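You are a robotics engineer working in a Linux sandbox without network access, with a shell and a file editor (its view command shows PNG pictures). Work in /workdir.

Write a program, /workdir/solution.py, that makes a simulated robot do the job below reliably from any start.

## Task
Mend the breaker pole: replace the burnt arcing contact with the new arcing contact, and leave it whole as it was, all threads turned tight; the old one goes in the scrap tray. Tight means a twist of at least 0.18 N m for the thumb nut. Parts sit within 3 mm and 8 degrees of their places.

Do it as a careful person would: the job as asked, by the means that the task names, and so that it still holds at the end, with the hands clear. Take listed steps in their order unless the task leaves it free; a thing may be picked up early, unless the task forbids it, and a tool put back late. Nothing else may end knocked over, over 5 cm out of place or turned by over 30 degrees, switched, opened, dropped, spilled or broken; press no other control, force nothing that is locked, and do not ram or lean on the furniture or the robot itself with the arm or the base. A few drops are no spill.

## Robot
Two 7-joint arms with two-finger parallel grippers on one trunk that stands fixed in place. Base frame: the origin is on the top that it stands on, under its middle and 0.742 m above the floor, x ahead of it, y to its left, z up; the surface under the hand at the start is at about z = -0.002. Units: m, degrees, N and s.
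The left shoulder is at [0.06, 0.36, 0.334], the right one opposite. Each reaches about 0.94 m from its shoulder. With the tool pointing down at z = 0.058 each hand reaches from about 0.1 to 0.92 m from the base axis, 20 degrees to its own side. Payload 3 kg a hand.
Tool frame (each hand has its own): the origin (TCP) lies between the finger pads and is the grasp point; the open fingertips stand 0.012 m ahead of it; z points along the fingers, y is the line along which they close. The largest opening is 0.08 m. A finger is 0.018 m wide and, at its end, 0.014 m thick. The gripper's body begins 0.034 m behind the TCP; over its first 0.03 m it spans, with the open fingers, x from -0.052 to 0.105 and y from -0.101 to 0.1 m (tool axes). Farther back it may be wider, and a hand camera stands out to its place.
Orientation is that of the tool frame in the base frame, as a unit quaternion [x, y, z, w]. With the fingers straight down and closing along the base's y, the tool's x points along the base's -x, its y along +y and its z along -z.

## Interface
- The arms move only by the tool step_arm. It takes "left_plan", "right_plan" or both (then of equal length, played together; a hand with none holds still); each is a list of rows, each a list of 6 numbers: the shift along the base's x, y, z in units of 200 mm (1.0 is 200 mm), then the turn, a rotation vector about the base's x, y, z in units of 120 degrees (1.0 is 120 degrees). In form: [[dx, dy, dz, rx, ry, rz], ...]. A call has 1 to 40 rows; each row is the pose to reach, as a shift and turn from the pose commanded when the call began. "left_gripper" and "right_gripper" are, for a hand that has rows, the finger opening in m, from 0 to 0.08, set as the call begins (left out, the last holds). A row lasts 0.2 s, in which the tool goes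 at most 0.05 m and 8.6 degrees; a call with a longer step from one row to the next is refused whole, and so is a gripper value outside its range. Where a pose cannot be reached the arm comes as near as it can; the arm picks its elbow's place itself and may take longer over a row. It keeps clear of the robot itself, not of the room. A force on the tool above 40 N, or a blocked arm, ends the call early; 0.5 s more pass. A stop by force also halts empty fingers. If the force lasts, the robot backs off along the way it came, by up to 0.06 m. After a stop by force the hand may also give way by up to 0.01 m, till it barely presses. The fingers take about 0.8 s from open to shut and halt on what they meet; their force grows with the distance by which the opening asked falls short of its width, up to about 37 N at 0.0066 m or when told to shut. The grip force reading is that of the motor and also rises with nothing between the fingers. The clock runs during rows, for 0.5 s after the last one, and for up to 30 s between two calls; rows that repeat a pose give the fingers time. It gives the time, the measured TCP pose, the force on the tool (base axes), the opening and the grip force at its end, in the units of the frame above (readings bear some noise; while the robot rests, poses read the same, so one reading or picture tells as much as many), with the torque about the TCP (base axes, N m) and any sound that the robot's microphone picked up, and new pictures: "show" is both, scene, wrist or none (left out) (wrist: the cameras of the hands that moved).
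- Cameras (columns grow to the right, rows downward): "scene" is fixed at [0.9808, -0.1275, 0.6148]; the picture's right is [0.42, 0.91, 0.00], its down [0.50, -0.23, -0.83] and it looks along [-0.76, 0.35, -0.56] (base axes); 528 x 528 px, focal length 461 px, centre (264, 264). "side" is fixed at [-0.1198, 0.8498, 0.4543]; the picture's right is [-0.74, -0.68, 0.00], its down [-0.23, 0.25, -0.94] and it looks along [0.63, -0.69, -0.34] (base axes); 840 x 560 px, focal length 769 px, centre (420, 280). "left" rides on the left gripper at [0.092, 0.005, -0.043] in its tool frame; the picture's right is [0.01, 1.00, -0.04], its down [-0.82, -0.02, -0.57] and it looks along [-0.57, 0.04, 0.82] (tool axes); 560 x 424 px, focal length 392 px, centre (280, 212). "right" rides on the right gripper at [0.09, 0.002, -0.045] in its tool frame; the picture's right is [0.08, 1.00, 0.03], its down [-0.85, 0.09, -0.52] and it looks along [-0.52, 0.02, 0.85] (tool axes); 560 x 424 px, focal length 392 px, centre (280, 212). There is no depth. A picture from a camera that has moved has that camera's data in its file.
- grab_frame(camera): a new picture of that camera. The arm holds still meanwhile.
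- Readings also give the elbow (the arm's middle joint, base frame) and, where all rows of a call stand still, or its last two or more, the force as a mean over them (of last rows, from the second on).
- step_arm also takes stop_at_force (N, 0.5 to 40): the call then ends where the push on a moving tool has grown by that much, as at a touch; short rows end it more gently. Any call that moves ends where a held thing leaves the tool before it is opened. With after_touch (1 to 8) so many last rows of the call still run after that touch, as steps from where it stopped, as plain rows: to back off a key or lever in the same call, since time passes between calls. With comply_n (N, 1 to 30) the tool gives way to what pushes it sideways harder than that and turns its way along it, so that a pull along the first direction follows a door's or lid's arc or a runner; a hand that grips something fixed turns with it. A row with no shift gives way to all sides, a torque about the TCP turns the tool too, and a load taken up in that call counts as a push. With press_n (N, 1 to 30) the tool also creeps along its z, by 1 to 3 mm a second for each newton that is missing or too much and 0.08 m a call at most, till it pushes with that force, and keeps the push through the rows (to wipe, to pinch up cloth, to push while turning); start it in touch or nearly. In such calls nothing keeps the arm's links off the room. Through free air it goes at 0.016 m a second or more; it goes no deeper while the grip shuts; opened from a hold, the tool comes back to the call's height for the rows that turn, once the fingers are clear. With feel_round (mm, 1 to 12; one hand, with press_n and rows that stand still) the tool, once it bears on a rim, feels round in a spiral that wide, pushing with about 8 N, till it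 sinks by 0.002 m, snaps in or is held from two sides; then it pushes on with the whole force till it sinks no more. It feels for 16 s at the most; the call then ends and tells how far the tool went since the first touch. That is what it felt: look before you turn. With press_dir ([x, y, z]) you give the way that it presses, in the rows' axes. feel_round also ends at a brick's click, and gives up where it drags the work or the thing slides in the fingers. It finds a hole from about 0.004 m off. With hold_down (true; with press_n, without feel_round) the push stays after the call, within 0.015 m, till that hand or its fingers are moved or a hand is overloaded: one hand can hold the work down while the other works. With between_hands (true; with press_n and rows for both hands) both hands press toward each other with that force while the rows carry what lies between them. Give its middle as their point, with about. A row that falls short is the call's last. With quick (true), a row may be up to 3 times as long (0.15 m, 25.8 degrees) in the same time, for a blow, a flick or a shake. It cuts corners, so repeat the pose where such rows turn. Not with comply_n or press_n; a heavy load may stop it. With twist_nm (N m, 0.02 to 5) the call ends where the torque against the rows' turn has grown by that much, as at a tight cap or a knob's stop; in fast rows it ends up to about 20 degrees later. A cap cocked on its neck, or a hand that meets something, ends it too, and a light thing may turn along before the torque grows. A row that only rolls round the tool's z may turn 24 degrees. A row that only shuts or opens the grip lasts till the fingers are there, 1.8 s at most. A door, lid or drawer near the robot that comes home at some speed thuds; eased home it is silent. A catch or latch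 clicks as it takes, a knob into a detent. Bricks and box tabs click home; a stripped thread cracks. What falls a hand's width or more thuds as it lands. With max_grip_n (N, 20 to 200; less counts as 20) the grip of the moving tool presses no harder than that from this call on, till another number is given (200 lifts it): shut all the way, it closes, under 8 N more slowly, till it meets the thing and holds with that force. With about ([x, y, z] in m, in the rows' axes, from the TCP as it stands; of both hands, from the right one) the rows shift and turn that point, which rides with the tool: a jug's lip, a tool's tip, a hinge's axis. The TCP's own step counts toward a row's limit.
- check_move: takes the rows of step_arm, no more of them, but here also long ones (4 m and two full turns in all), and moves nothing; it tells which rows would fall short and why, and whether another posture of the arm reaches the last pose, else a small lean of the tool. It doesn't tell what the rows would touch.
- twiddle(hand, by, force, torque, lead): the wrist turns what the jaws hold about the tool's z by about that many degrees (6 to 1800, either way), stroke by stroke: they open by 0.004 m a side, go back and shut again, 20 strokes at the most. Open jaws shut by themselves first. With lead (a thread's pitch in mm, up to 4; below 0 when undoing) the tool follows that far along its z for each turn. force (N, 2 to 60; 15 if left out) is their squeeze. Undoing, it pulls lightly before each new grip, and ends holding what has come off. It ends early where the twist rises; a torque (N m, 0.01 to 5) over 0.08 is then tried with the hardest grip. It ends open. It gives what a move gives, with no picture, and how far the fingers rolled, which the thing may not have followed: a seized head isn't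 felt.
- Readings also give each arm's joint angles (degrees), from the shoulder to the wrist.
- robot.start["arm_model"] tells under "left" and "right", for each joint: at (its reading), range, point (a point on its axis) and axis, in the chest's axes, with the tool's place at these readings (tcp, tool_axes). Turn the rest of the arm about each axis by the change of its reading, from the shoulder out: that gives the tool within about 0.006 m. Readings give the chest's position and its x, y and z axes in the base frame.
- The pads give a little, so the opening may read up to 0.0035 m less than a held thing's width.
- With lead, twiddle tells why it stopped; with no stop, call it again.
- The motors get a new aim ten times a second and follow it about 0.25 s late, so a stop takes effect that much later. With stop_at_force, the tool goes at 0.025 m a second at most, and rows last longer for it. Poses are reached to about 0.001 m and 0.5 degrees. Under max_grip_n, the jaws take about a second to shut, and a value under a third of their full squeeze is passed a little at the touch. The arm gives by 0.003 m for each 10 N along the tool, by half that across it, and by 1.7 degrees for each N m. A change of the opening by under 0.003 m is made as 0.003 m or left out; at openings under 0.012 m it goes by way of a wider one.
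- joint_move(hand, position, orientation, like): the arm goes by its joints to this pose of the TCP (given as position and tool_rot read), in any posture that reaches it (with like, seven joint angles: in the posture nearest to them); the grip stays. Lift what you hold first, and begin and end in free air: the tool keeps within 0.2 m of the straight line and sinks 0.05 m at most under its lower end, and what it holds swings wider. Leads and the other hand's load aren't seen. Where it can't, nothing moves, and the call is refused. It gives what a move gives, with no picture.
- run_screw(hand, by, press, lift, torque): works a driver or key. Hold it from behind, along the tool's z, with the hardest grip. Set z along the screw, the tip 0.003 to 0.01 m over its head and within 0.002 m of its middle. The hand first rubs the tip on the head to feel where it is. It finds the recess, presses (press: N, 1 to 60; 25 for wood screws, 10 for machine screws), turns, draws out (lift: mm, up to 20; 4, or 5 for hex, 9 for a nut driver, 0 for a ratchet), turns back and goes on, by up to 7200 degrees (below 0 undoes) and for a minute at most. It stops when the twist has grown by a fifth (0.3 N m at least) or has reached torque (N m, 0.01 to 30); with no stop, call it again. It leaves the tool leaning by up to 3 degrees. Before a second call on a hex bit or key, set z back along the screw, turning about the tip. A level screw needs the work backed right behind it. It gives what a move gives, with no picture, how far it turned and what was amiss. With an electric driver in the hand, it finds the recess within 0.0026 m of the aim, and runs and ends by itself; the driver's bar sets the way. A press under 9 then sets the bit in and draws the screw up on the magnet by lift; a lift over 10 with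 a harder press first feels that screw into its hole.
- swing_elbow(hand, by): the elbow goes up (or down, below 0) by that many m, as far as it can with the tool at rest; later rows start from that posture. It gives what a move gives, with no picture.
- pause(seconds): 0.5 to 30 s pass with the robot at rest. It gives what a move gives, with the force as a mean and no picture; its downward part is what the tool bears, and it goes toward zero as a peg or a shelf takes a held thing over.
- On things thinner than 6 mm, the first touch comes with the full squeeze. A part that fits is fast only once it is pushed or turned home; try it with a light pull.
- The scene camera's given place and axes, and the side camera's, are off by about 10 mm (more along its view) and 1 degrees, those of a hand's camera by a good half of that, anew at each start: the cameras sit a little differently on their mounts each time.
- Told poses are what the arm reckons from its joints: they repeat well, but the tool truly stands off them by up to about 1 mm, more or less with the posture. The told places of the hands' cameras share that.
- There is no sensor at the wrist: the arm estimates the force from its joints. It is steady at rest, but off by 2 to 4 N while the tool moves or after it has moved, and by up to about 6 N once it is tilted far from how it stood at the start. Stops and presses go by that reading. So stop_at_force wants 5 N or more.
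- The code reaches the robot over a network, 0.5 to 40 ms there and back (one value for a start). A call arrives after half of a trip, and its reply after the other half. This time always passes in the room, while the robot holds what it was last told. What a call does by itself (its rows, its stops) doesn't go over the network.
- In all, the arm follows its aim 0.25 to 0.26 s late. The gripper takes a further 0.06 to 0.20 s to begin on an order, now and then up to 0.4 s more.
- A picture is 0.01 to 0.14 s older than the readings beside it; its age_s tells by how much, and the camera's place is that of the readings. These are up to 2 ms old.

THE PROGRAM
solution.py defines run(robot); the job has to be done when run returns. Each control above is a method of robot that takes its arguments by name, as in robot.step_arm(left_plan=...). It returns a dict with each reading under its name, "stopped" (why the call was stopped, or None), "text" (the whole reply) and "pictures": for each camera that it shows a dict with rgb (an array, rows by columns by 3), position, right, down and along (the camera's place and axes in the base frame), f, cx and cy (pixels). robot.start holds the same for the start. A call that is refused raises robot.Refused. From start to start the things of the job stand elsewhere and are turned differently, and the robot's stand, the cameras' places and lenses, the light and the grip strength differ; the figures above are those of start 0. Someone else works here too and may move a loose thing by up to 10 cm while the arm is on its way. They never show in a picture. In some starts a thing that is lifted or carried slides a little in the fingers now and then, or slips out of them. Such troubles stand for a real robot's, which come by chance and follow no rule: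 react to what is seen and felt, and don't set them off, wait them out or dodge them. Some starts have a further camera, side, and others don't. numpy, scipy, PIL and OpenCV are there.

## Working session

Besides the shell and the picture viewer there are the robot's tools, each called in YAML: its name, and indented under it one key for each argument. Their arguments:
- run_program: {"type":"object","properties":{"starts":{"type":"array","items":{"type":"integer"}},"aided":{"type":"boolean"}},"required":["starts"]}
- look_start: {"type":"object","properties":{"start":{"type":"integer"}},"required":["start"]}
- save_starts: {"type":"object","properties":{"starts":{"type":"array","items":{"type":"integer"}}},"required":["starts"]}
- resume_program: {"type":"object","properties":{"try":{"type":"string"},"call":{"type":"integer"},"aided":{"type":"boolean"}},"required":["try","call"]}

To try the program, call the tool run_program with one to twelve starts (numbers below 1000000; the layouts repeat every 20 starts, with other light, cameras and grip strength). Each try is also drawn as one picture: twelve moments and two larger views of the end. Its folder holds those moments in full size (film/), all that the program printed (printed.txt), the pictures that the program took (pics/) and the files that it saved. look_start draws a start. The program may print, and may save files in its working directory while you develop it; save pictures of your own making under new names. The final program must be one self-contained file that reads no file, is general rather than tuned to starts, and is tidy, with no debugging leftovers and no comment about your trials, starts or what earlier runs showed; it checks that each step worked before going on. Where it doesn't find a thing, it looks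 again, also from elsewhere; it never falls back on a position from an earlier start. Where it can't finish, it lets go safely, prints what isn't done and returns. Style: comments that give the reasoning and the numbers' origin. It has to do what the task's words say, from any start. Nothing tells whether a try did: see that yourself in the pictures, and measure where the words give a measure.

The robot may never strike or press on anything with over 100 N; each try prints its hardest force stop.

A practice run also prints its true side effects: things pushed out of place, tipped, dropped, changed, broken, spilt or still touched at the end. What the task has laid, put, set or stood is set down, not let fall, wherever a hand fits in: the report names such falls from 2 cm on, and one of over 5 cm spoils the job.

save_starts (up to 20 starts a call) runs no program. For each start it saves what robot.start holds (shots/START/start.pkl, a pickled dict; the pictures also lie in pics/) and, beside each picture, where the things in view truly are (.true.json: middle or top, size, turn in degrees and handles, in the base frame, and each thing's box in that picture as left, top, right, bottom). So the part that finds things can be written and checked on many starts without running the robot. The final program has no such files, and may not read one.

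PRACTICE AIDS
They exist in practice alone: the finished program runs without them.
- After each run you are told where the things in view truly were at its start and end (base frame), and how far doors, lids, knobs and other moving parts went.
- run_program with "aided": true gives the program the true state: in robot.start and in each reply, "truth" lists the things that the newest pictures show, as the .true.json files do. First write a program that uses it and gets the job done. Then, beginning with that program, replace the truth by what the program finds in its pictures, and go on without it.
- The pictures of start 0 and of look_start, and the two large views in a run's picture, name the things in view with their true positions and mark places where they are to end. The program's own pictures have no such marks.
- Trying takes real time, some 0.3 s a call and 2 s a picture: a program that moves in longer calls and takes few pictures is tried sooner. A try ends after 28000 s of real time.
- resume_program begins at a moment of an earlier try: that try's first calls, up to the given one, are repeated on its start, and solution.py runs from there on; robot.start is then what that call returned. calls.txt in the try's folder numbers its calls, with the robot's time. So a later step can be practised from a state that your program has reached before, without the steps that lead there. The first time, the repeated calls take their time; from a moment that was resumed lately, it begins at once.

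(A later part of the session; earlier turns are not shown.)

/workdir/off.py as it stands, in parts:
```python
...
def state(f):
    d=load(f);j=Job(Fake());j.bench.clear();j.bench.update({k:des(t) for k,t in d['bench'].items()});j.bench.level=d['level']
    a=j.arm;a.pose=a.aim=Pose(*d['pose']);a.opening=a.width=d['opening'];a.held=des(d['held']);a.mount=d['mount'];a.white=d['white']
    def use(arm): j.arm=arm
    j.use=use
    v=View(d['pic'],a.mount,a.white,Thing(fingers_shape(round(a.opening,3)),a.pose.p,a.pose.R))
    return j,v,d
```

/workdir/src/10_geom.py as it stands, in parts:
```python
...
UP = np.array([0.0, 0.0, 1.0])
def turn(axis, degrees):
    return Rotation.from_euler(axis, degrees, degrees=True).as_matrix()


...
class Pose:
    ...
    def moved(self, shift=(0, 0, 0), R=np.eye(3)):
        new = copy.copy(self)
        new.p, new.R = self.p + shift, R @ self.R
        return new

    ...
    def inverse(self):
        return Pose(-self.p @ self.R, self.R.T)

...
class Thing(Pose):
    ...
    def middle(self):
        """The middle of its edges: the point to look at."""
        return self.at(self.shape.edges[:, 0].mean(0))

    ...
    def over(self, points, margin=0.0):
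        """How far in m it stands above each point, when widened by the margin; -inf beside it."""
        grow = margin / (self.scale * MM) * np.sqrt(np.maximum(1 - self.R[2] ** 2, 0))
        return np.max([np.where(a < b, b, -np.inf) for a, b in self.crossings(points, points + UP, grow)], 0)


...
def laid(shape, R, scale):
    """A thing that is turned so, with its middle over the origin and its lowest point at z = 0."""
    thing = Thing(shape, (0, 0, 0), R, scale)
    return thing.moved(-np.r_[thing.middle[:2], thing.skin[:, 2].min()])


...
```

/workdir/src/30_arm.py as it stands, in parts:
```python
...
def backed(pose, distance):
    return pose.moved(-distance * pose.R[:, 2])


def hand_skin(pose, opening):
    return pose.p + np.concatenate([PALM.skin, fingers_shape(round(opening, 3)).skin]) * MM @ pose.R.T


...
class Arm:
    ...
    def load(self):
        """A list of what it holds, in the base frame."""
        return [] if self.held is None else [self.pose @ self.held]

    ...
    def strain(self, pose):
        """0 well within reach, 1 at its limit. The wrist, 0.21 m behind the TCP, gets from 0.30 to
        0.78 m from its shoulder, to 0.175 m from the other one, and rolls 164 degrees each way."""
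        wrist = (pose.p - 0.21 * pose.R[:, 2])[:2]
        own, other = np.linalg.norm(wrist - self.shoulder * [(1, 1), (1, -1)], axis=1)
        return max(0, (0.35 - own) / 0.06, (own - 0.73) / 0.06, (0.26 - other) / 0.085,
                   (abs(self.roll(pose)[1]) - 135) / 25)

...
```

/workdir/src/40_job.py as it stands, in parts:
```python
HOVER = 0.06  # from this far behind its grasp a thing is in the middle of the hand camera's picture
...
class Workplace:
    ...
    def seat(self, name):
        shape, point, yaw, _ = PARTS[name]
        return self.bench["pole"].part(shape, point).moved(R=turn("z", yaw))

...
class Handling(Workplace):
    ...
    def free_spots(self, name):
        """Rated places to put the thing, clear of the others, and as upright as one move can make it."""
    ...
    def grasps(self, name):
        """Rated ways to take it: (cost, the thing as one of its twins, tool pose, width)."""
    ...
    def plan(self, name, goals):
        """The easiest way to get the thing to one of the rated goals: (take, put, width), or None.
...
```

```bash
cd /workdir && sed -n 331,600p src/40_job.py; cat devlog.py; cat t5.py off.py ed.py
```

```text
        for stroke in range(70):
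            here = take.raised(min(stroke * LEAD, top.p[2] - take.p[2]))
            arm.stroke(width + 0.009, here.moved(R=turn("z", -SWING)))
            before = arm.pose.p[2]
            # Each stroke also pulls up by 2 mm, about 5 N: the hand only follows once the nut is free.
            arm.stroke(0, here.moved(2 * MM * UP, turn("z", SWING)))
            if arm.pose.p[2] - before > 1.2 * MM:
                arm.line(arm.aim.raised(3 * MM), rest=2)
                if arm.pose.p[2] - before > 3.8 * MM:
                    self.note("strokes", stroke)
                    return (before - top.p[2]) * UP
                arm.line(here.moved(R=turn("z", SWING)))
        arm.grip(width + 0.009)
        raise Mishap("the nut doesn't come off")

    def check_hold(self, view):
        """See whether the thing has slid or swung between the pads, and allow for it."""
        arm = self.arm

        def placed(x):
            return arm.pose @ Pose((x[0], 0, x[1]), turn("y", x[2])) @ arm.held

        def rated(x):
            return view.support(placed(x), least=0.08) - 0.01 * np.linalg.norm(x / spread), x

        spread = np.array([2 * MM, 2 * MM, 3])
        starts = np.mgrid[-6:7:1.5, -3:10:1.5, -20:21:5].reshape(3, -1).T * (MM, MM, 1)
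        starts = [x for _, x in sorted(map(rated, starts), key=lambda entry: -entry[0])[:4]]
        fits = [fit(lambda x: [(view, placed(x), ())], x, spread, (6, 3, 2)) for x in (np.zeros(3), *starts)]
        support, x = best(map(rated, fits))
        self.note("held", view, support, placed(x), x, rated(fits[0])[0].round(2), fits[0])
        # One picture places it to about 1.5 mm; short of 2 mm the pose from the grasp is the better one.
        if support > 0.5 and np.linalg.norm(placed(x).p - arm.load[0].p) > 2 * MM:
            arm.held = arm.pose.inverse @ placed(x)

    def release(self, name, thing):
        arm = self.arm
        self.bench[name], arm.held = thing, None
        arm.grip(arm.width + self.gap)
        arm.line(backed(arm.aim, HOVER), 0.015, rest=2)

    def is_bare(self, view, thing):
        """Whether the picture shows nothing where the thing is to stand."""
        points = thing.middle * (1, 1, 0) + self.bench.level * UP + disc(0.1, 0.003)
        points = points[(thing.over(points, 0.01) > 0) & view.open_to(points, self.hiders(None), grow=6)]
        self.note("bare", len(points), view.busy(points, 1).sum())
        return view.busy(points, 1).sum() < 15

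    def lower(self, name, put):
        """Let the thing down till it bears, and let go."""
        arm = self.arm
        arm.touch(put.raised(0.015), 4 * MM)
        for _ in range(2):  # a false alarm doesn't come twice
            if arm.pose.p[2] - put.p[2] > 3 * MM:
                arm.touch(put.raised(-0.012))
        self.note("down", arm.pose.p - put.p)
        if arm.pose.p[2] - put.p[2] > 0.01:
            self.shunned.append(put.p * (1, 1, 0))
            raise Mishap("it met something on the way down")
        thing = put @ arm.held
        self.release(name, thing)
        if thing.tilt > 8 or not self.sight(name, arm.look()):
            self.hunt(name)

    def set_aside(self, name):
        arm = self.arm
        for _ in range(4):
            way = self.plan(name, self.free_spots(name))
            if way is None:
                break
            goal = way[1] @ arm.held
            arm.travel(way[1].raised(0.08))
            view = arm.look()
            self.check_hold(view)
            if self.is_bare(view, goal):
                return self.lower(name, goal @ arm.held.inverse)
            self.shunned.append(goal.p)
        self.shunned.clear()
        raise Mishap("there is no free place for it")


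class Job(Handling):
    """The repair itself. Each step tells whether it is done, and is tried again till it is."""

    def fetch(self, name, goals):
        """Take the thing so that it can go to a goal. Where it lies badly for that, it is first
        righted or moved into the open, and the answer is no."""
        direct = self.plan(name, goals)
        way = direct or self.plan(name, self.free_spots(name))
        if way is None:
            raise Mishap("the hands can't get at it")
        self.pick(name, way[0], way[2])
        if not direct:
            self.set_aside(name)
        return bool(direct)

    def take_off(self, name):
        def aside():
            return self.bench.over(self.bench[name].skin * (1, 1, 0), 0.005, [name]).max() <= self.bench.level

        if not aside() and self.fetch(name, self.free_spots(name)):
            self.set_aside(name)
        return aside()

    def scrap(self, name):
        def spots():
            thing, tray = self.thing(name), self.bench["tray"]
            R = np.eye(3) if thing.tilt < 30 else turn("z", -thing.yaw) @ thing.R
            return [(np.hypot(x, y) / 2, laid(thing.shape, turn("z", tray.yaw + yaw) @ R, thing.scale).moved(tray.at((x, y, 4))))
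                    for x, y, yaw in itertools.product((0, -12, 12), (0, -24, 24), range(0, 360, 45))]

        def in_tray():
            return (abs(self.bench["tray"].local(self.bench[name].middle)) < (40, 55, 38)).all()

        if not in_tray() and self.fetch(name, spots()):
            arm = self.arm
            for _ in range(3):
                tray, way = self.bench["tray"], self.plan(name, spots())
                if way is None:
                    raise Mishap("the tray is out of this arm's reach")
                goal = way[1] @ arm.held
                arm.travel(way[1].raised(0.08))
                view = arm.look()
                self.check_hold(view)
                if not self.sight("tray", view):
                    self.hunt("tray")
                elif np.linalg.norm(self.bench["tray"].p - tray.p) < 6 * MM:
                    self.lower(name, goal @ arm.held.inverse)
                    break
            else:
                raise Mishap("the tray isn't seen twice in one place")
            if not self.sight("tray", self.arm.look()):
                self.hunt("tray")
        return in_tray()

    def put_on(self, name):
        if not self.fetch(name, [(0, self.seat(name))]):
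            return False
        seat = self.seat(name)
        self.insert(name, seat.raised(THREAD) if seat.shape is NUT else seat)
        fast = self.screw(name) if seat.shape is NUT else self.press(name)
        self.release(name, seat)
        if not self.sight(name, self.arm.look()):
            self.hunt(name)
        self.note("home", self.bench[name].p - self.seat(name).p, fast)
        return fast and self.seated(name) and np.linalg.norm(self.bench[name].p - self.seat(name).p) < 2.5 * MM

    def insert(self, name, goal):
        def is_in():
            return arm.pose.p[2] - put.p[2] < 3 * MM and np.linalg.norm(arm.pose.p - put.p) < 6 * MM

        arm = self.arm
        arm.travel((goal @ arm.held.inverse).raised(HOVER - 0.005))
        view = arm.look()
        self.check_hold(view)
        pole = refine([view], self.bench["pole"], self.hiders("pole"), slide=0.002)
        self.note("pole", pole.at(PARTS[name][1]) - self.seat(name).p, round(pole.yaw - self.bench["pole"].yaw, 2))
        put = goal @ arm.held.inverse
        entry = put.raised(self.seat(name).at(PARTS[name][3] * UP)[2] - goal.p[2] + 8 * MM)
        arm.touch(entry, 4 * MM)
        arm.settle(entry)
        arm.touch(put.raised(-8 * MM))
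        if not is_in():
            self.note("missed", arm.pose.p - put.p)
            arm.play([arm.aim] * 2, press_n=10, feel_round=4)
        self.note("insert", arm.pose.p - put.p, round(wrap(arm.pose.yaw - put.yaw), 2))
        if not is_in():
            arm.line(arm.aim.raised(0.03), 2 * MM)
            raise Mishap("it didn't go into its seat")

    def press(self, name):
        """Push it home: such fits take up to 25 N. The keeper has to be heard to snap; the hood only rests."""
        arm = self.arm
        snapped = "snap" in arm.text
        if name != "hood":
            for _ in range(2):
                arm.play([arm.aim] * 14, press_n=30)
                snapped = snapped or "snap" in arm.text
                self.note("press", 0, arm.force, snapped)
                if snapped or name != "keeper":
                    break
            # The arm gives 3 mm for each 10 N: take that back, or the fingers spring down as they open.
            arm.line(arm.aim.raised(0.3 * MM * max(arm.force[2], 0)), 3 * MM)
            arm.aim = arm.pose
        return snapped or name != "keeper"

    def screw(self, name):
        """Run the nut down in strokes, then let the wrist tighten it; tells whether it got tight."""
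        arm, seat = self.arm, self.seat(name)
        point, lift, _, _ = NUT.grips[0]
        home, opening = hand_pose(seat.at((point + lift) * UP), seat.yaw), arm.width + 0.009
        self.bench[name], arm.held = seat, None
        arm.grip(opening)
        arm.line(home.raised(THREAD))
        for height in np.arange(THREAD, LEAD / 2, -LEAD):
            arm.stroke(opening, home.moved(height * UP, turn("z", SWING)))
            arm.stroke(0, home.moved((height - MM) * UP, turn("z", -SWING)))  # 1 mm down starts the thread
        # The wrist reads torque to about 0.15 N m, so twice the 0.18 N m needed is asked for, and twice
        # over. The pads may slip on the knurls short of that; then it takes a new grip.
        stops = 0
        for _ in range(24):
            arm.stroke(opening, home.moved(R=turn("z", 10)))
            arm.read(self.robot.twiddle(hand=arm.name, by=20, force=40, torque=0.36, lead=1))
            arm.aim = arm.pose
            self.note("twiddle", round(arm.pose.yaw - home.yaw))
            stops += "twist" in arm.stopped
            if stops == 2:
                arm.stroke(opening, home)
                return True
        return False

    def achieve(self, step, name):
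        lost, trouble = False, "it never came out right"
        for _ in range(12):
            try:
                if self.arm.held:  # a fresh grasp mends a bad one
                    self.set_aside(name)
                elif lost:
                    self.hunt(name)
                lost = False
                if step(name):
                    return
            except Mishap as mishap:
                lost, trouble = True, str(mishap)
                if isinstance(mishap, Slip):
                    self.forget_load(name)
        raise Stuck(trouble)

    def forget_load(self, name):
        """After a slip: open at once, as the fingers may have shut on something else, and expect
        the thing below the hand."""
        arm, thing = self.arm, self.arm.load[0]
        self.bench[name], arm.held = thing.raised(self.bench.over(thing.p[None])[0]), None
        arm.grip(arm.width + self.gap)

    def let_go(self, name):
        """Put down what is in the hand and take the hands away."""
        with contextlib.suppress(Mishap, Stuck):
            if self.arm.held:
                self.set_aside(name)
        with contextlib.suppress(Mishap):
            if self.arm.held:
                self.arm.touch(self.arm.pose.raised(-self.arm.pose.p[2]), 3 * MM)
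                self.release(name, self.arm.load[0])
        self.arm.held = None
        with contextlib.suppress(Mishap):
            self.rest(self.arm)


def run(robot):
    job = Job(robot)
    steps = [(job.take_off, name) for name in ("left nut", "right nut", "hood", "keeper")]
    steps += [(job.scrap, "burnt contact")]
    steps += [(job.put_on, name) for name in ("new contact", "keeper", "hood", "right nut", "left nut")]
    try:
        job.survey()
        while steps:
            job.achieve(*steps[0])
            steps.pop(0)
    except (Mishap, Stuck) as trouble:
        print(f"Stopped: {trouble}. Not done:",
              "; ".join(f"{step.__name__.replace('_', ' ')} the {name}" for step, name in steps))
    job.let_go(steps[0][1] if steps else None)


# ---- DEV ONLY ----
import pickle, time, traceback, os
np.set_printoptions(suppress=True, linewidth=200, precision=2)
_LOG = open("log.txt", "w")
_S = dict(n=0, clock=0.0, truth=None, pics=0, ims=0, rel=None)
_S["drops"] = 0; DROP, MAXDROP, SHORT = @DROP@, 9, @SHORT@
_TN = {"left nut": "thumb nut", "right nut": "thumb nut", "hood": "arc hood", "keeper": "contact keeper", "burnt contact": "burnt arcing contact", "new contact": "arcing contact", "tray": "scrap tray"}
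def log(*a):
    print("[%d %.0f]" % (_S["n"], _S["clock"]), *a, file=_LOG, flush=True)
def _centre(t):
    l = t.shape.skin; return t.at((l.min(0) + l.max(0)) / 2)
def _true(name, t):
    c = [x for x in (_S["truth"] or []) if x["name"] == _TN.get(name) and "centre" in x]
    if not c or t is None: return ""
    x = min(c, key=lambda x: np.linalg.norm(x["centre"] - _centre(t)))
    _S["err"] = np.r_[(_centre(t) - x["centre"]) * 1e3, (x.get("tilt") or 0) / 1.5]
    return "ERR %s yaw %.1f tilt %s" % (((_centre(t) - x["centre"]) * 1e3).round(1), wrap(t.yaw - x["yaw"] - 90, 180), x.get("tilt"))
class _Robot:
    def __init__(s, r): s.r = r; s.start = r.start; s.Refused = r.Refused; s.job = None
    def __getattr__(s, k):
        f = getattr(s.r, k)
        def g(**kw):
            _S["n"] += 1
            try:
                j = s.job
                if DROP and k == "step_arm" and j and j.arm.held is not None and "press_n" not in kw and _S["drops"] < MAXDROP:
                    a = j.arm; key = a.name + "_plan"; rows = np.array(kw[key]); r = None
                    d = np.linalg.norm(np.diff(np.r_[[np.zeros(6)], rows], axis=0)[:, :3], axis=1) * .2
                    for i in range(1, len(rows) - 1):
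                        t = a.load[0].moved(rows[i, :3] * .2)
                        if t.skin[:, 2].min() > 0.025 and _RNG.random() < DROP * (d[i] + .003):
                            f(**{**kw, key: rows[:i].tolist()}); _S["n"] += 1; _S["drops"] += 1
                            rest = rows[i:i + 3].copy(); rest[:, :3] -= rows[i - 1, :3]; rest[:, 3:] = 0
                            r = dict(f(**{key: rest.tolist(), a.name + "_gripper": min(.08, a.width + .02)}))
                            r["stopped"] = "the held thing left the tool"; log("INJECTED DROP", (t.p * 1e3).round()); break
                    r = r or f(**kw)
                else: r = f(**kw)
            except s.Refused as e:
                log("REFUSED", k, e); raise
            _S["clock"] = r.get("clock", _S["clock"]); _S["truth"] = r.get("truth", _S["truth"])
            if k == "grab_frame": _S["pics"] += 1
            ex = " | ".join(l for l in r["text"].split("\n") if l and not l.startswith(("left_", "right_", "chest", "clock", "truth", "stops so far")) and "joints allow" not in l and "every row" not in l)
            ex = ex.replace("the force on the tool changed by as much as was asked; the commanded pose now lies on the row's line, as far along as the tool got", "touch")
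            if ex and k != "grab_frame": log("   ", k, ex[:330])
            j = s.job
            if j and j.arm.held is not None and _S["truth"] and k == "step_arm":
                a = j.arm; P = Pose(r[a.name + "_position"], Rotation.from_quat(r[a.name + "_tool_rot"]).as_matrix())
                e = _true(j.carried, P @ a.held)
                if e and (_S["rel"] is None or np.linalg.norm(_S["rel"] - _S["err"]) > 1.8):
                    log("      carry z%.3f op %.1f grip %.0f" % (P.p[2], r[a.name + "_opening"] * 1e3, r[a.name + "_grip_force"]), e, "tool", (-_S["err"][:3] @ P.R).round(1)); _S["rel"] = _S["err"]
            elif k == "step_arm": _S["rel"] = None
            return r
        return g
def _draw(view, things):
    im = np.clip(view.rgb * 1.3, 0, 255).astype(np.uint8)
    for t in things:
        if t is not None:
            for p in view.edges_of(t)[1]: cv2.circle(im, tuple((p * 16).astype(int)), 14, (0, 255, 0), -1, cv2.LINE_AA, 4)
    return im
def _note(self, what, *a):
    if a and isinstance(a[0], View):
        v, q, t = a[:3]; _S["ims"] += 1; f = "%02d_%s" % (_S["ims"], what.replace(" ", "_"))
        cv2.imwrite(f + ".png", _draw(v, [t])[..., ::-1])
        ser = lambda t: t and ([k for k, x in globals().items() if x is t.shape], t.p, t.R, t.scale)
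        pickle.dump(dict(pic=dict(v.picture), mount=self.arm.mount, white=self.arm.white, pose=(self.arm.pose.p, self.arm.pose.R), opening=self.arm.opening, held=ser(self.arm.held), thing=ser(t), bench={k: ser(x) for k, x in self.bench.items()}, level=self.bench.level, truth=_S["truth"]), open(f + ".pkl", "wb"))
        log(f, "%.2f" % q, t and ((t.p * 1e3).round(1), round(float(t.yaw), 1), round(float(t.tilt))), _true(self.carried if what == "held" else what, t), *[x * [1e3, 1e3, 1] if isinstance(x, np.ndarray) else x for x in a[3:]])
    else:
        log(what, *[x * 1e3 if i == 0 and isinstance(x, np.ndarray) else x for i, x in enumerate(a)])
Job.note = _note
def _wrap(cls, k, after=None):
    f = getattr(cls, k, None)
    if f is None: return
    def g(self, *a, **kw):
        t0 = time.process_time()
        if not after: log(">>", k, *[x for x in a if isinstance(x, str)])
        try: r = f(self, *a, **kw)
        except (Mishap, Stuck) as e:
            if not getattr(e, "seen", 0): log("!!", type(e).__name__, e); e.seen = 1
            raise
        if after: log(k, "%.1fs" % (time.process_time() - t0), *after(self, r, *a))
        return r
    g.__name__ = k; setattr(cls, k, g)
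for k in ("take_off", "scrap", "put_on", "hunt"): _wrap(Job, k)
_wrap(Job, "calibrate", lambda s, r, *a: (s.arm.name, s.arm.mount[:3] * 1e3, np.degrees(s.arm.mount[3:]), s.arm.pole.p * 1e3, round(s.arm.pole.yaw, 2), round(s.arm.pole.scale, 4), s.arm.white))
_wrap(Job, "survey", lambda s, r: [(k, t and (t.p * 1e3).round(), t and round(float(t.yaw)), _true(k, t)) for k, t in s.bench.items() if k in ("leaflet", "tray", "new contact", "hood")])
_wrap(Job, "plan", lambda s, r, *a: (a[0], s.arm.name, r and ("take yaw %.0f tilt %.0f" % (r[0].yaw, 180 - r[0].tilt), "put", (r[1].p * 1e3).round(), round(float(r[1].yaw)), round(float(180 - r[1].tilt)), s.gap)))
_wrap(Job, "inspect", lambda s, r, *a: (r,))
if SHORT:
    _po = Job.put_on
    def put_on(s, name): return _po(s, name) or ("nut" in name and s.seated(name))
    Job.put_on = put_on
_run, _init = run, Job.__init__
def _i(self, robot): _init(self, robot); robot.job = self
Job.__init__ = _i
def run(robot):
    global _RNG
    t0 = time.time(); _RNG = np.random.default_rng(int(np.asarray(robot.start["pictures"]["scene"]["rgb"], float).sum()))
    if SHORT: Job.screw = lambda s, name: True
    try: _run(_Robot(robot))
    except Exception:
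        log(traceback.format_exc()); print(traceback.format_exc()[-600:])
    print("calls %d clock %.0f pics %d real %.0f cpu %.0f" % (_S["n"], _S["clock"], _S["pics"], time.time() - t0, time.process_time()))
from off import *
for s in (5,):
  for f in sorted(glob.glob(f'runs/013_start{s}/*.pkl')):
    j,v,d=state(f);name=f.split('/')[-1][3:-4].replace('_',' ');t0=time.time()
    j.note=lambda *a:print(f[-22:],*([round(a[2],2),a[3] and (a[3].p*1e3).round(1),*[np.round(x*[1e3,1e3,1],1) if np.ndim(x) else x for x in a[4:]]] if isinstance(a[1],View) else a),end=' ')
    if name=='held':
        j.check_hold(v);t=j.arm.load[0]
        if abs(t.p[2]-j.bench.level-.075)<.003: j.is_bare(v,t.raised(-.075))
    else:
        j.bench[name]=des(d['thing']);j.sight(name,v)
        q,t=best(j.scan(v,name,j.bench[name].shape.rests,radius=.16));print('scan %.2f'%q,t and (round(np.linalg.norm(t.p-j.bench[name].p)*1e3),round(t.tilt)),'%.1fs'%(time.time()-t0),end=' ')
        if name!='tray':
            w=j.plan(name,j.free_spots(name) if j.seated(name) else [(0,j.seat(name))]);print(w and (j.arm.name,round(w[0].yaw),round(w[0].tilt),w[1].p.round(2)),end=' ')
    print('%.1fs'%(time.time()-t0))
j,v,d=state(sorted(glob.glob('runs/013_start10/*.pkl'))[-1])
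w=j.plan('new contact',[(0,j.seat('new contact'))]);print(w and (j.arm.name,w[0].yaw,w[0].tilt))
for name in ('new contact','keeper','hood','right nut'):
    t=j.bench[name]
    for rest in t.shape.rests[1:]:
      for yaw in (0,130):
        j.bench[name]=laid(t.shape,turn('z',yaw)@rest,t.scale).moved((.25,-.055,j.bench.level) if name!='hood' else t.p);t0=time.time()
        w=j.plan(name,j.free_spots(name))
        print(name,round(j.bench[name].tilt),w and (j.arm.name,round(w[0].yaw),round(180-w[0].tilt),round(180-w[1].tilt),round((w[1]@w[0].inverse@j.bench[name]).tilt),w[1].p),'%.1fs'%(time.time()-t0))
    j.bench[name]=t
from dev import *
exec(''.join(open(f).read() for f in sorted(glob.glob('/workdir/src/*.py'))))
class Fake:
    Refused=RuntimeError
    start={**{h+'_position':[.4,0,.3] for h in('left','right')},**{h+'_tool_rot':[0,1,0,0] for h in('left','right')},**{h+'_opening':.08 for h in('left','right')},**{h+'_ft_force':[0,0,0] for h in('left','right')}}
    def check_move(s,**k): return {'text':'ok'}
des=lambda t:t and Thing(globals()[t[0][0]],*t[1:])
def state(f):
    d=load(f);j=Job(Fake());j.bench.clear();j.bench.update({k:des(t) for k,t in d['bench'].items()});j.bench.level=d['level']
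    a=j.arm;a.pose=a.aim=Pose(*d['pose']);a.opening=a.width=d['opening'];a.held=des(d['held']);a.mount=d['mount'];a.white=d['white']
    def use(arm): j.arm=arm
    j.use=use
    v=View(d['pic'],a.mount,a.white,Thing(fingers_shape(round(a.opening,3)),a.pose.p,a.pose.R))
    return j,v,d
def sub(f,*pairs):
    s=open(f).read()
    for a,b in zip(pairs[::2],pairs[1::2]):
        assert s.count(a)==1,(s.count(a),a)
        s=s.replace(a,b)
    open(f,'w').write(s)
def cut(f,a,b,new):
    s=open(f).read();i=s.index(a);j=s.index(b,i+1) if b else len(s)
    open(f,'w').write(s[:i]+new+s[j:])
G,S,A,J=['/workdir/src/'+n for n in('10_geom.py','20_shapes.py','30_arm.py','40_job.py')]
```

View /workdir/start0/pics/000_scene.png

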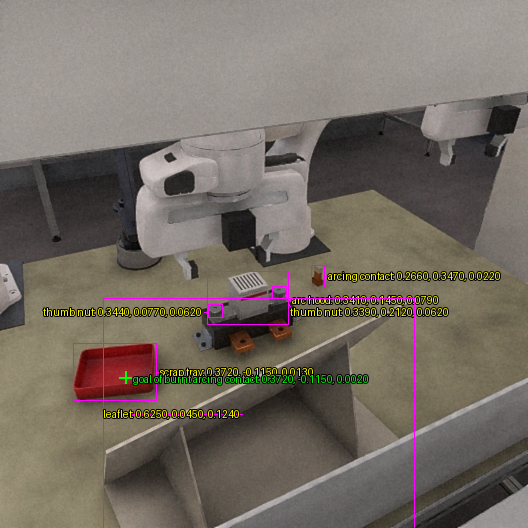

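```bash
cd /workdir && cat > t6.py <<'EOF'
from off import *
j,v,d=state(sorted(glob.glob('runs/013_start10/*.pkl'))[-1])
for k,t in j.bench.items(): print(k,(t.p*1e3).round(),round(t.yaw),t.scale)
name='new contact'
for margin,gap in ((0.008,0.016),(0.002,0.008)):
  for c,twin,take,w in j.grasps(name):
    f=[round(j.bench.over(hand_skin(p,w+gap),margin,[name]).max()*1e3) for p in (take,backed(take,HOVER))]
    who=[k for k,t in j.bench.items() if k!=name and t.over(hand_skin(take,w+gap),margin).max()>0]
    put=j.seat(name)@(twin.inverse@take)
    print(round(c),round(take.yaw),round(180-take.tilt),f,who,[round(a.strain(take),2) for a in j.arms],[round(a.strain(put),2) for a in j.arms],round(j.bench.over(hand_skin(put,w+gap),margin,[name]).max()*1e3))
EOF
python t6.py 2>&1 | head -60
```

```text
stands [0. 0. 0.] 0 1.0
pole [285.  85.  -2.] 3 0.9418274388747027
leaflet [429. 103.  -2.] 5 0.9950041926831159
tray [ 332. -169.   -2.] 1 0.9476606980667757
new contact [323. 144.  -2.] 92 0.9418274388748139
left nut [400. 409.  -2.] -90 0.9418274388748179
right nut [ 481. -191.   -1.] 94 0.9418274388736824
hood [320. 331.  -2.] 3 0.941827438863561
keeper [180. 110.  -2.] 3 0.9418274388725497
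burnt contact [ 346. -169.    2.] 1 0.9418274388735405
0 92 0 [28, -32] ['pole'] [0, np.float64(1.64)] [0, 0] -12
57 92 19 [28, -32] ['pole'] [0, np.float64(1.64)] [0, np.float64(0.51)] -9
57 92 19 [32, -32] ['pole'] [0, np.float64(1.64)] [0, 0] -9
141 92 47 [37, -29] ['pole'] [0, np.float64(1.64)] [0, 0] 48
105 92 35 [43, -6] ['pole'] [0, np.float64(1.64)] [0, np.float64(0.84)] -9
30 -178 0 [22, -38] ['pole'] [0, np.float64(0.16)] [0, np.float64(1.45)] -12
87 -178 19 [22, -26] ['pole'] [0, 0] [0, np.float64(1.45)] -9
87 -178 19 [25, -32] ['pole'] [0, np.float64(0.96)] [0, np.float64(1.45)] -9
171 -178 47 [23, 6] ['pole'] [np.float64(0.17), np.float64(1.74)] [np.float64(0.13), np.float64(1.69)] 5
135 -178 35 [84, 90] ['pole', 'leaflet'] [0, 0] [0, np.float64(1.45)] 6
0 -88 0 [28, -32] ['pole'] [np.float64(1.16), np.float64(0.16)] [0, 0] -12
57 -88 19 [32, -32] ['pole'] [np.float64(1.16), np.float64(0.83)] [0, np.float64(0.51)] -9
57 -88 19 [28, -32] ['pole'] [np.float64(1.16), 0] [0, 0] -9
141 -88 47 [29, -16] ['pole'] [np.float64(1.16), 0] [0, 0] 48
105 -88 35 [35, -17] ['pole', 'hood'] [np.float64(1.16), np.float64(1.22)] [0, np.float64(0.84)] -9
30 2 0 [22, -38] ['pole'] [0, np.float64(0.16)] [0, np.float64(1.45)] -12
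87 2 19 [25, -32] ['pole'] [0, np.float64(0.96)] [0, np.float64(1.45)] -9
87 2 19 [22, -44] ['pole'] [0, 0] [0, np.float64(1.45)] -9
171 2 47 [156, 137] ['pole', 'leaflet'] [0, 0] [np.float64(0.13), np.float64(1.69)] 5
135 2 35 [26, -2] ['pole'] [0, np.float64(1.47)] [0, np.float64(1.45)] 6
0 92 0 [22, -38] ['pole'] [0, np.float64(1.64)] [0, 0] -12
57 92 19 [25, -32] ['pole'] [0, np.float64(1.64)] [0, np.float64(0.51)] -9
57 92 19 [25, -32] ['pole'] [0, np.float64(1.64)] [0, 0] -9
141 92 47 [29, -54] ['pole'] [0, np.float64(1.64)] [0, 0] 37
105 92 35 [43, -15] ['pole'] [0, np.float64(1.64)] [0, np.float64(0.84)] -9
30 -178 0 [22, -38] ['pole'] [0, np.float64(0.16)] [0, np.float64(1.45)] -12
87 -178 19 [19, -37] ['pole'] [0, 0] [0, np.float64(1.45)] -9
87 -178 19 [14, -32] ['pole'] [0, np.float64(0.96)] [0, np.float64(1.45)] -9
171 -178 47 [18, 6] ['pole'] [np.float64(0.17), np.float64(1.74)] [np.float64(0.13), np.float64(1.69)] 5
135 -178 35 [74, 81] ['pole', 'leaflet'] [0, 0] [0, np.float64(1.45)] -9
0 -88 0 [22, -38] ['pole'] [np.float64(1.16), np.float64(0.16)] [0, 0] -12
57 -88 19 [25, -32] ['pole'] [np.float64(1.16), np.float64(0.83)] [0, np.float64(0.51)] -9
57 -88 19 [25, -32] ['pole'] [np.float64(1.16), 0] [0, 0] -9
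141 -88 47 [25, -16] ['pole'] [np.float64(1.16), 0] [0, 0] 37
105 -88 35 [25, -17] ['pole'] [np.float64(1.16), np.float64(1.22)] [0, np.float64(0.84)] -9
30 2 0 [22, -38] ['pole'] [0, np.float64(0.16)] [0, np.float64(1.45)] -12
87 2 19 [14, -32] ['pole'] [0, np.float64(0.96)] [0, np.float64(1.45)] -9
87 2 19 [19, -51] ['pole'] [0, 0] [0, np.float64(1.45)] -9
171 2 47 [146, 134] ['pole', 'leaflet'] [0, 0] [np.float64(0.13), np.float64(1.69)] 5
135 2 35 [18, -11] ['pole'] [0, np.float64(1.47)] [0, np.float64(1.45)] -9
```

```bash
cd /workdir && grep -v "step_arm" runs/013_start10/log.txt | cut -c1-260 | tail -22; sed -i "s/^name='new contact'/name='new contact';j.bench[name].p[:2]=(.133,.054);j.bench[name].R=turn('z',truthyaw)/; s/^from off import \*/from off import *\ntruthyaw=0/" t6.py; python - <<'EOF'
import json,glob
for s in range(20):
    seen={}
    for f in glob.glob(f'/workdir/shots/{s}/pics/*.true.json')+glob.glob(f'/workdir/shots/{s}/*.true.json'):
        d=json.load(open(f))
        d=d if isinstance(d,list) else d.get('things',d)
        for x in d:
            if 'centre' in x: seen[x['name']]=x
    print(s,[(k[:8],[round(c*1e3) for c in seen[k]['centre'][:2]],round(seen[k].get('yaw',0))) for k in ('arcing contact','arc hood','scrap tray','leaflet') if k in seen])
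EOF
```

```text
[338 579] 11_held 0.98 (array([320.3, 330.2,  72.2]), 2.9, 0) ERR [ 0.2  0.3 -0.6] yaw -0.1 tilt 0 [-0.29  0.59 -0.05]
[340 586] down [0.07 0.88 0.09]
[343 589] 12_hood 0.97 (array([320.2, 330.8,  -1.9]), 2.8, 0) ERR [-0.8 -0.2  0.3] yaw -0.2 tilt 0
[343 589] >> take_off keeper
[344 589] plan 2.3s keeper right ('grasp yaw -0 tilt 0', 'goal', array([180., 110.,  -2.]), 3)
[350 598] 13_keeper 0.94 (array([284.8,  85.2,  45.2]), 2.7, 0) ERR [-0.2  0.2 -0.2] yaw -0.3 tilt 0
[362 616]       carry z0.098 op 36.7 grip 45 ERR [-0.  -0.5 -0.1] yaw -0.6 tilt 0 tool [-0.1  0.5 -0.1]
[364 617] 14_held 0.99 (array([284.9,  85.5,  85.2]), 2.4, 1) ERR [ 0.  -0.5 -0.2] yaw -0.6 tilt 0 [-0.29 -0.12  0.91]
[375 654] 15_held 0.99 (array([179.7, 109.6,  73.4]), 2.9, 1) ERR [-0.2 -0.4  0. ] yaw -0.1 tilt 0 [ 0.27 -0.32  0.29]
[377 660] down [ 0.24  0.81 -0.21]
[380 663] 16_keeper 1.00 (array([179.8, 110.5,  -1.9]), 3.0, 0) ERR [-0.2 -0.5 -0.3] yaw 0.0 tilt 0
[380 663] >> scrap burnt contact
[381 663] plan 0.3s burnt contact right ('grasp yaw -0 tilt 0', 'goal', array([ 346., -169.,    2.]), 1)
[387 676] 17_burnt_contact 0.82 (array([284.7,  85.1,  32. ]), 6.5, 0) ERR [-0.3  0.1 -0.4] yaw 3.5 tilt 0
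[396 692]       carry z0.107 op 15.1 grip 45 ERR [-0.   0.1  0.3] yaw -0.5 tilt 0 tool [ 0.  -0.1  0.3]
[398 692] 18_held 0.78 (array([284.3,  84.8,  71.2]), 6.5, 1) ERR [-0.4 -0.1 -0.2] yaw -0.5 tilt 0 [0.3  0.02 0.72]
[403 698] 19_held 0.83 (array([ 347.4, -168.9,   77.2]), 0.8, 3) ERR [ 0.2  0.1 -0.2] yaw -0.2 tilt 0 [-0.08  0.31 -2.55]
[405 705] down [-0.    0.15  0.02]
[408 708] 20_burnt_contact 0.91 (array([ 345.7, -168.8,    1.9]), 1.4, 0) ERR [-0.3  0.2  0.5] yaw 0.4 tilt 0
[409 708] 21_tray 0.89 (array([ 334. , -168.8,   -1.9]), 0.9, 0) ERR [ 1.   2.2 -0.6] yaw -0.1 tilt 0
[409 708] >> put_on new contact
[409 708] !! Stuck no way to take the new contact
0 [('arcing c', [266, 347], 10), ('arc hood', [341, 145], -88), ('scrap tr', [372, -115], -105), ('leaflet', [625, 45], -80)]
1 [('arcing c', [267, 182], -28), ('arc hood', [270, -1], -83), ('leaflet', [537, -21], -67)]
2 [('arcing c', [327, 151], 95), ('arc hood', [269, -43], -96), ('leaflet', [537, -103], -102)]
3 [('arcing c', [334, 329], -150), ('arc hood', [358, 11], -94), ('scrap tr', [348, -266], -83), ('leaflet', [626, -86], -88)]
4 [('arcing c', [209, 163], -78), ('arc hood', [370, 65], -85), ('scrap tr', [442, -185], -98), ('leaflet', [569, 179], -66)]
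5 [('arcing c', [344, 299], 63), ('arc hood', [337, 21], -93), ('scrap tr', [327, -252], -109), ('leaflet', [588, 45], -96)]
6 [('arcing c', [359, 158], -137), ('arc hood', [261, 9], -94), ('scrap tr', [293, -250], -105), ('leaflet', [493, 76], -93)]
7 [('arcing c', [236, 318], 118), ('arc hood', [298, -19], -88), ('scrap tr', [353, -281], -100), ('leaflet', [554, 59], -104)]
8 [('arcing c', [331, 168], 102), ('arc hood', [363, -14], -95), ('scrap tr', [352, -288], -83), ('leaflet', [631, -55], -107)]
9 [('arcing c', [273, 198], 60), ('arc hood', [311, 66], -84), ('leaflet', [568, 24], -88)]
10 [('arcing c', [133, 54], 46), ('arc hood', [285, 85], -87), ('scrap tr', [333, -171], -89), ('leaflet', [517, 110], -85)]
11 [('arcing c', [297, 87], -149), ('arc hood', [357, -43], -89), ('scrap tr', [403, -287], -78), ('leaflet', [603, 95], -83)]
12 [('arcing c', [340, 353], -152), ('arc hood', [372, 161], -86), ('scrap tr', [429, -113], -67), ('leaflet', [627, 249], -73)]
13 [('arcing c', [279, 113], 60), ('arc hood', [353, 13], -94), ('scrap tr', [345, -242], -90), ('leaflet', [537, 74], -97)]
14 [('arcing c', [230, 137], -32), ('arc hood', [321, -59], -94), ('scrap tr', [337, -306], -89), ('leaflet', [540, 12], -81)]
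15 [('arcing c', [243, 155], -62), ('arc hood', [383, -13], -89), ('scrap tr', [389, -280], -90), ('leaflet', [608, 67], -81)]
16 [('arcing c', [467, 236], 161), ('arc hood', [370, 181], -85), ('scrap tr', [330, 16], -35), ('leaflet', [640, 146], -91)]
17 [('arcing c', [238, 348], -102), ('arc hood', [370, 100], -84), ('scrap tr', [432, -154], -93), ('leaflet', [594, 210], -103)]
18 [('arcing c', [223, 96], -35), ('arc hood', [365, 85], -87), ('leaflet', [595, 202], -101)]
19 [('arcing c', [357, 135], -176), ('arc hood', [309, -16], -89), ('scrap tr', [358, -277], -86), ('leaflet', [543, -91], -75)]
```

```bash
cd /workdir && sed -i "s/truthyaw=0/truthyaw=136/; s/^name='new contact';/name='new contact';j.bench['keeper'].p[:2]=(.3,-.06);/" t6.py && python t6.py 2>&1 | sed 's/np.float64//g' | sed -n 11,30p
```

```text
0 136 0 [-9, -69] [] [0, (0.59)] [0, 0] -12
57 136 19 [-9, -79] [] [0, 0] [0, (0.51)] -9
57 136 19 [-1, -57] [] [(0.0), (1.51)] [0, 0] -9
141 136 47 [18, -23] ['stands'] [(0.67), (2.45)] [0, 0] 48
105 136 35 [-4, -54] [] [0, 0] [0, (0.84)] -9
30 -134 0 [-25, -85] [] [0, (0.59)] [0, (1.45)] -12
87 -134 19 [-22, -58] [] [0, (1.11)] [0, (1.45)] -9
87 -134 19 [-14, -57] [] [0, 0] [0, (1.45)] -9
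171 -134 47 [32, -8] ['stands'] [(0.74), 0] [(0.13), (1.69)] 5
135 -134 35 [7, -6] ['pole'] [0, (1.34)] [0, (1.45)] 6
0 -44 0 [-9, -69] [] [(1.36), (0.59)] [0, 0] -12
57 -44 19 [-1, -57] [] [(1.36), (1.51)] [0, (0.51)] -9
57 -44 19 [-9, -79] [] [(1.36), 0] [0, 0] -9
141 -44 47 [-5, -38] [] [(1.36), 0] [0, 0] 48
105 -44 35 [9, -40] ['stands'] [(1.36), (2.12)] [0, (0.84)] -9
30 46 0 [-9, -69] [] [0, (1.3)] [0, (1.45)] -12
87 46 19 [27, -30] ['stands'] [0, (1.3)] [0, (1.45)] -9
87 46 19 [-22, -79] [] [0, (1.3)] [0, (1.45)] -9
171 46 47 [-5, -38] [] [0, (1.41)] [(0.13), (1.69)] 5
135 46 35 [58, 8] ['stands'] [(0.37), (1.3)] [0, (1.45)] 6
```

```bash
cd /workdir && cat > t7.py <<'EOF'
from off import *
import sys
j,v,d=state(sorted(glob.glob('runs/013_start0/*.pkl'))[20])
for k,t in j.bench.items(): print(k,(t.p*1e3).round(),round(t.yaw),end='; ')
print(j.arm.held)
rng=np.random.default_rng(0)
for name in sys.argv[1:]:
    t=j.bench[name]
    for rest in t.shape.rests[1:]:
      for k in range(4):
        while True:
            p=np.r_[rng.uniform((.2,-.25),(.45,.35)),j.bench.level]
            x=laid(t.shape,turn('z',rng.uniform(0,360))@rest,t.scale).moved(p)
            if j.bench.over(x.skin+1e-4*UP,0.001,[name]).max()<0: break
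        j.bench[name]=x;t0=time.time();print(name,(p*1e3).round(),round(x.tilt),end=': ')
        for step in range(5):
            w=j.plan(name,[(0,j.seat(name))])
            if w: print('SEAT',j.arm.name,round(180-w[0].tilt),round(180-w[1].tilt),end='');break
            w=j.plan(name,j.free_spots(name))
            if not w: print('NONE',end='');break
            x=w[1]@w[0].inverse@j.bench[name]
            print((j.arm.name[0],round(180-w[0].tilt),round(180-w[1].tilt),'->',round(x.tilt),*[int(a) for a in (x.middle[:2]*1e3)]),end=' ')
            if x.tilt<25: x=laid(t.shape,turn('z',x.yaw),t.scale).moved(np.r_[x.p[:2],j.bench.level])
            j.bench[name]=x
        print(' %.1fs'%(time.time()-t0))
    j.bench[name]=t
EOF
for n in "new contact" keeper hood "right nut"; do python t7.py "$n" > "v/t7_$n.txt" 2>&1 & done; wait; cat v/t7_*.txt | cut -c1-250; nproc
```

```text
stands [0. 0. 0.] 0; pole [341. 145.  -2.] 2; leaflet [537.  30.  -2.] 10; tray [ 370. -115.   -2.] 165; new contact [266. 347.  -2.] 100; left nut [400. 350.  -2.] -88; right nut [221.  10.  -3.] 92; hood [240. 151.  -2.] 2; keeper [459.  10.  -2.] 
hood [204. 238.  -2.] 90: SEAT right 47 43 1.5s
hood [ 414. -230.   -2.] 90: ('l', 0, 0, '->', 90, 470, -240) ('l', 47, 35, '->', 8, 499, -329) SEAT right 0 0 44.2s
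hood [275.   4.  -2.] 90: ('r', 0, 0, '->', 90, 199, 149) ('r', 0, 0, '->', 90, 199, 149) ('r', 0, 0, '->', 90, 199, 149) ('r', 0, 0, '->', 90, 199, 149) ('r', 0, 0, '->', 90, 199, 149)  104.7s
hood [260. 276.  -2.] 90: ('r', 19, 19, '->', 90, 229, 149) ('r', 0, 0, '->', 90, 200, 150) SEAT right 47 43 20.9s
stands [0. 0. 0.] 0; pole [341. 145.  -2.] 2; leaflet [537.  30.  -2.] 10; tray [ 370. -115.   -2.] 165; new contact [266. 347.  -2.] 100; left nut [400. 350.  -2.] -88; right nut [221.  10.  -3.] 92; hood [240. 151.  -2.] 2; keeper [459.  10.  -2.] 
keeper [204. 238.  -2.] 90: NONE 4.0s
keeper [434. 240.  -2.] 90: ('r', 0, 0, '->', 90, 440, 269) ('r', 0, 0, '->', 90, 440, 270) ('r', 0, 0, '->', 90, 440, 270) ('r', 0, 0, '->', 90, 440, 270) ('r', 0, 0, '->', 90, 440, 270)  28.8s
keeper [ 414. -230.   -2.] 90: ('l', 0, 0, '->', 90, 410, -270) ('r', 47, 19, '->', 24, 410, -329) SEAT right 0 0 35.3s
keeper [244. 268.  -2.] 90: NONE 3.3s
keeper [275.   4.  -2.] 90: ('r', 19, 19, '->', 90, 260, -59) ('r', 0, 0, '->', 90, 260, -59) ('r', 0, 0, '->', 90, 259, -59) ('r', 0, 0, '->', 90, 259, -59) ('r', 0, 0, '->', 90, 259, -59)  26.1s
keeper [354. -20.  -2.] 90: ('r', 0, 0, '->', 90, 440, 0) ('r', 0, 0, '->', 90, 440, 0) ('r', 0, 0, '->', 90, 440, 0) ('r', 0, 0, '->', 90, 440, 0) ('r', 0, 0, '->', 90, 439, 0)  22.3s
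keeper [445. 161.  -2.] 90: NONE 4.3s
keeper [372. -17.  -2.] 90: NONE 4.0s
stands [0. 0. 0.] 0; pole [341. 145.  -2.] 2; leaflet [537.  30.  -2.] 10; tray [ 370. -115.   -2.] 165; new contact [266. 347.  -2.] 100; left nut [400. 350.  -2.] -88; right nut [221.  10.  -3.] 92; hood [240. 151.  -2.] 2; keeper [459.  10.  -2.] 
new contact [434. 240.  -2.] 96: NONE 3.9s
new contact [ 414. -230.   -2.] 96: ('l', 0, 0, '->', 96, 470, -210) ('l', 0, 0, '->', 96, 470, -179) ('l', 0, 0, '->', 96, 469, -180) ('l', 0, 0, '->', 96, 469, -180) ('l', 0, 0, '->', 96, 469, -180)  72.5s
new contact [244. 268.  -2.] 96: NONE 3.4s
new contact [275.   4.  -2.] 96: ('l', 0, 0, '->', 96, 260, -59) ('l', 0, 0, '->', 96, 260, -59) ('l', 0, 0, '->', 96, 260, -59) ('l', 0, 0, '->', 96, 260, -59) ('l', 0, 0, '->', 96, 260, -59)  58.8s
new contact [445. 161.  -2.] 98: NONE 2.3s
new contact [372. -17.  -2.] 98: NONE 2.6s
new contact [321. 284.  -2.] 98: NONE 2.3s
new contact [221. 250.  -2.] 98: NONE 2.3s
stands [0. 0. 0.] 0; pole [341. 145.  -2.] 2; leaflet [537.  30.  -2.] 10; tray [ 370. -115.   -2.] 165; new contact [266. 347.  -2.] 100; left nut [400. 350.  -2.] -88; right nut [221.  10.  -3.] 92; hood [240. 151.  -2.] 2; keeper [459.  10.  -2.] 
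right nut [204. 238.  -2.] 40: NONE 5.4s
right nut [434. 240.  -2.] 40: SEAT right 0 40 2.8s
right nut [ 414. -230.   -2.] 40: SEAT right 0 40 1.7s
right nut [244. 268.  -2.] 40: NONE 5.1s
right nut [275.   4.  -2.] 90: ('r', 0, 0, '->', 90, 200, -29) SEAT right 47 43 6.9s
right nut [354. -20.  -2.] 90: NONE 3.9s
right nut [445. 161.  -2.] 90: NONE 3.8s
right nut [372. -17.  -2.] 90: ('r', 0, 0, '->', 90, 230, -30) ('r', 0, 0, '->', 90, 229, -29) ('r', 0, 0, '->', 90, 230, -29) ('r', 0, 0, '->', 90, 230, -29) ('r', 0, 0, '->', 90, 229, -29)  107.2s
right nut [321. 284.  -2.] 180: ('r', 19, 19, '->', 180, 199, -29) ('r', 19, 47, '->', 114, 200, -29) ('r', 0, 0, '->', 114, 200, -30) ('r', 0, 0, '->', 114, 199, -29) ('r', 0, 0, '->', 114, 199, -29)  24.3s
right nut [289.  93.  -2.] 180: NONE 2.4s
right nut [221. 250.  -2.] 180: NONE 2.5s
right nut [260. 276.  -2.] 180: NONE 2.5s
2
```

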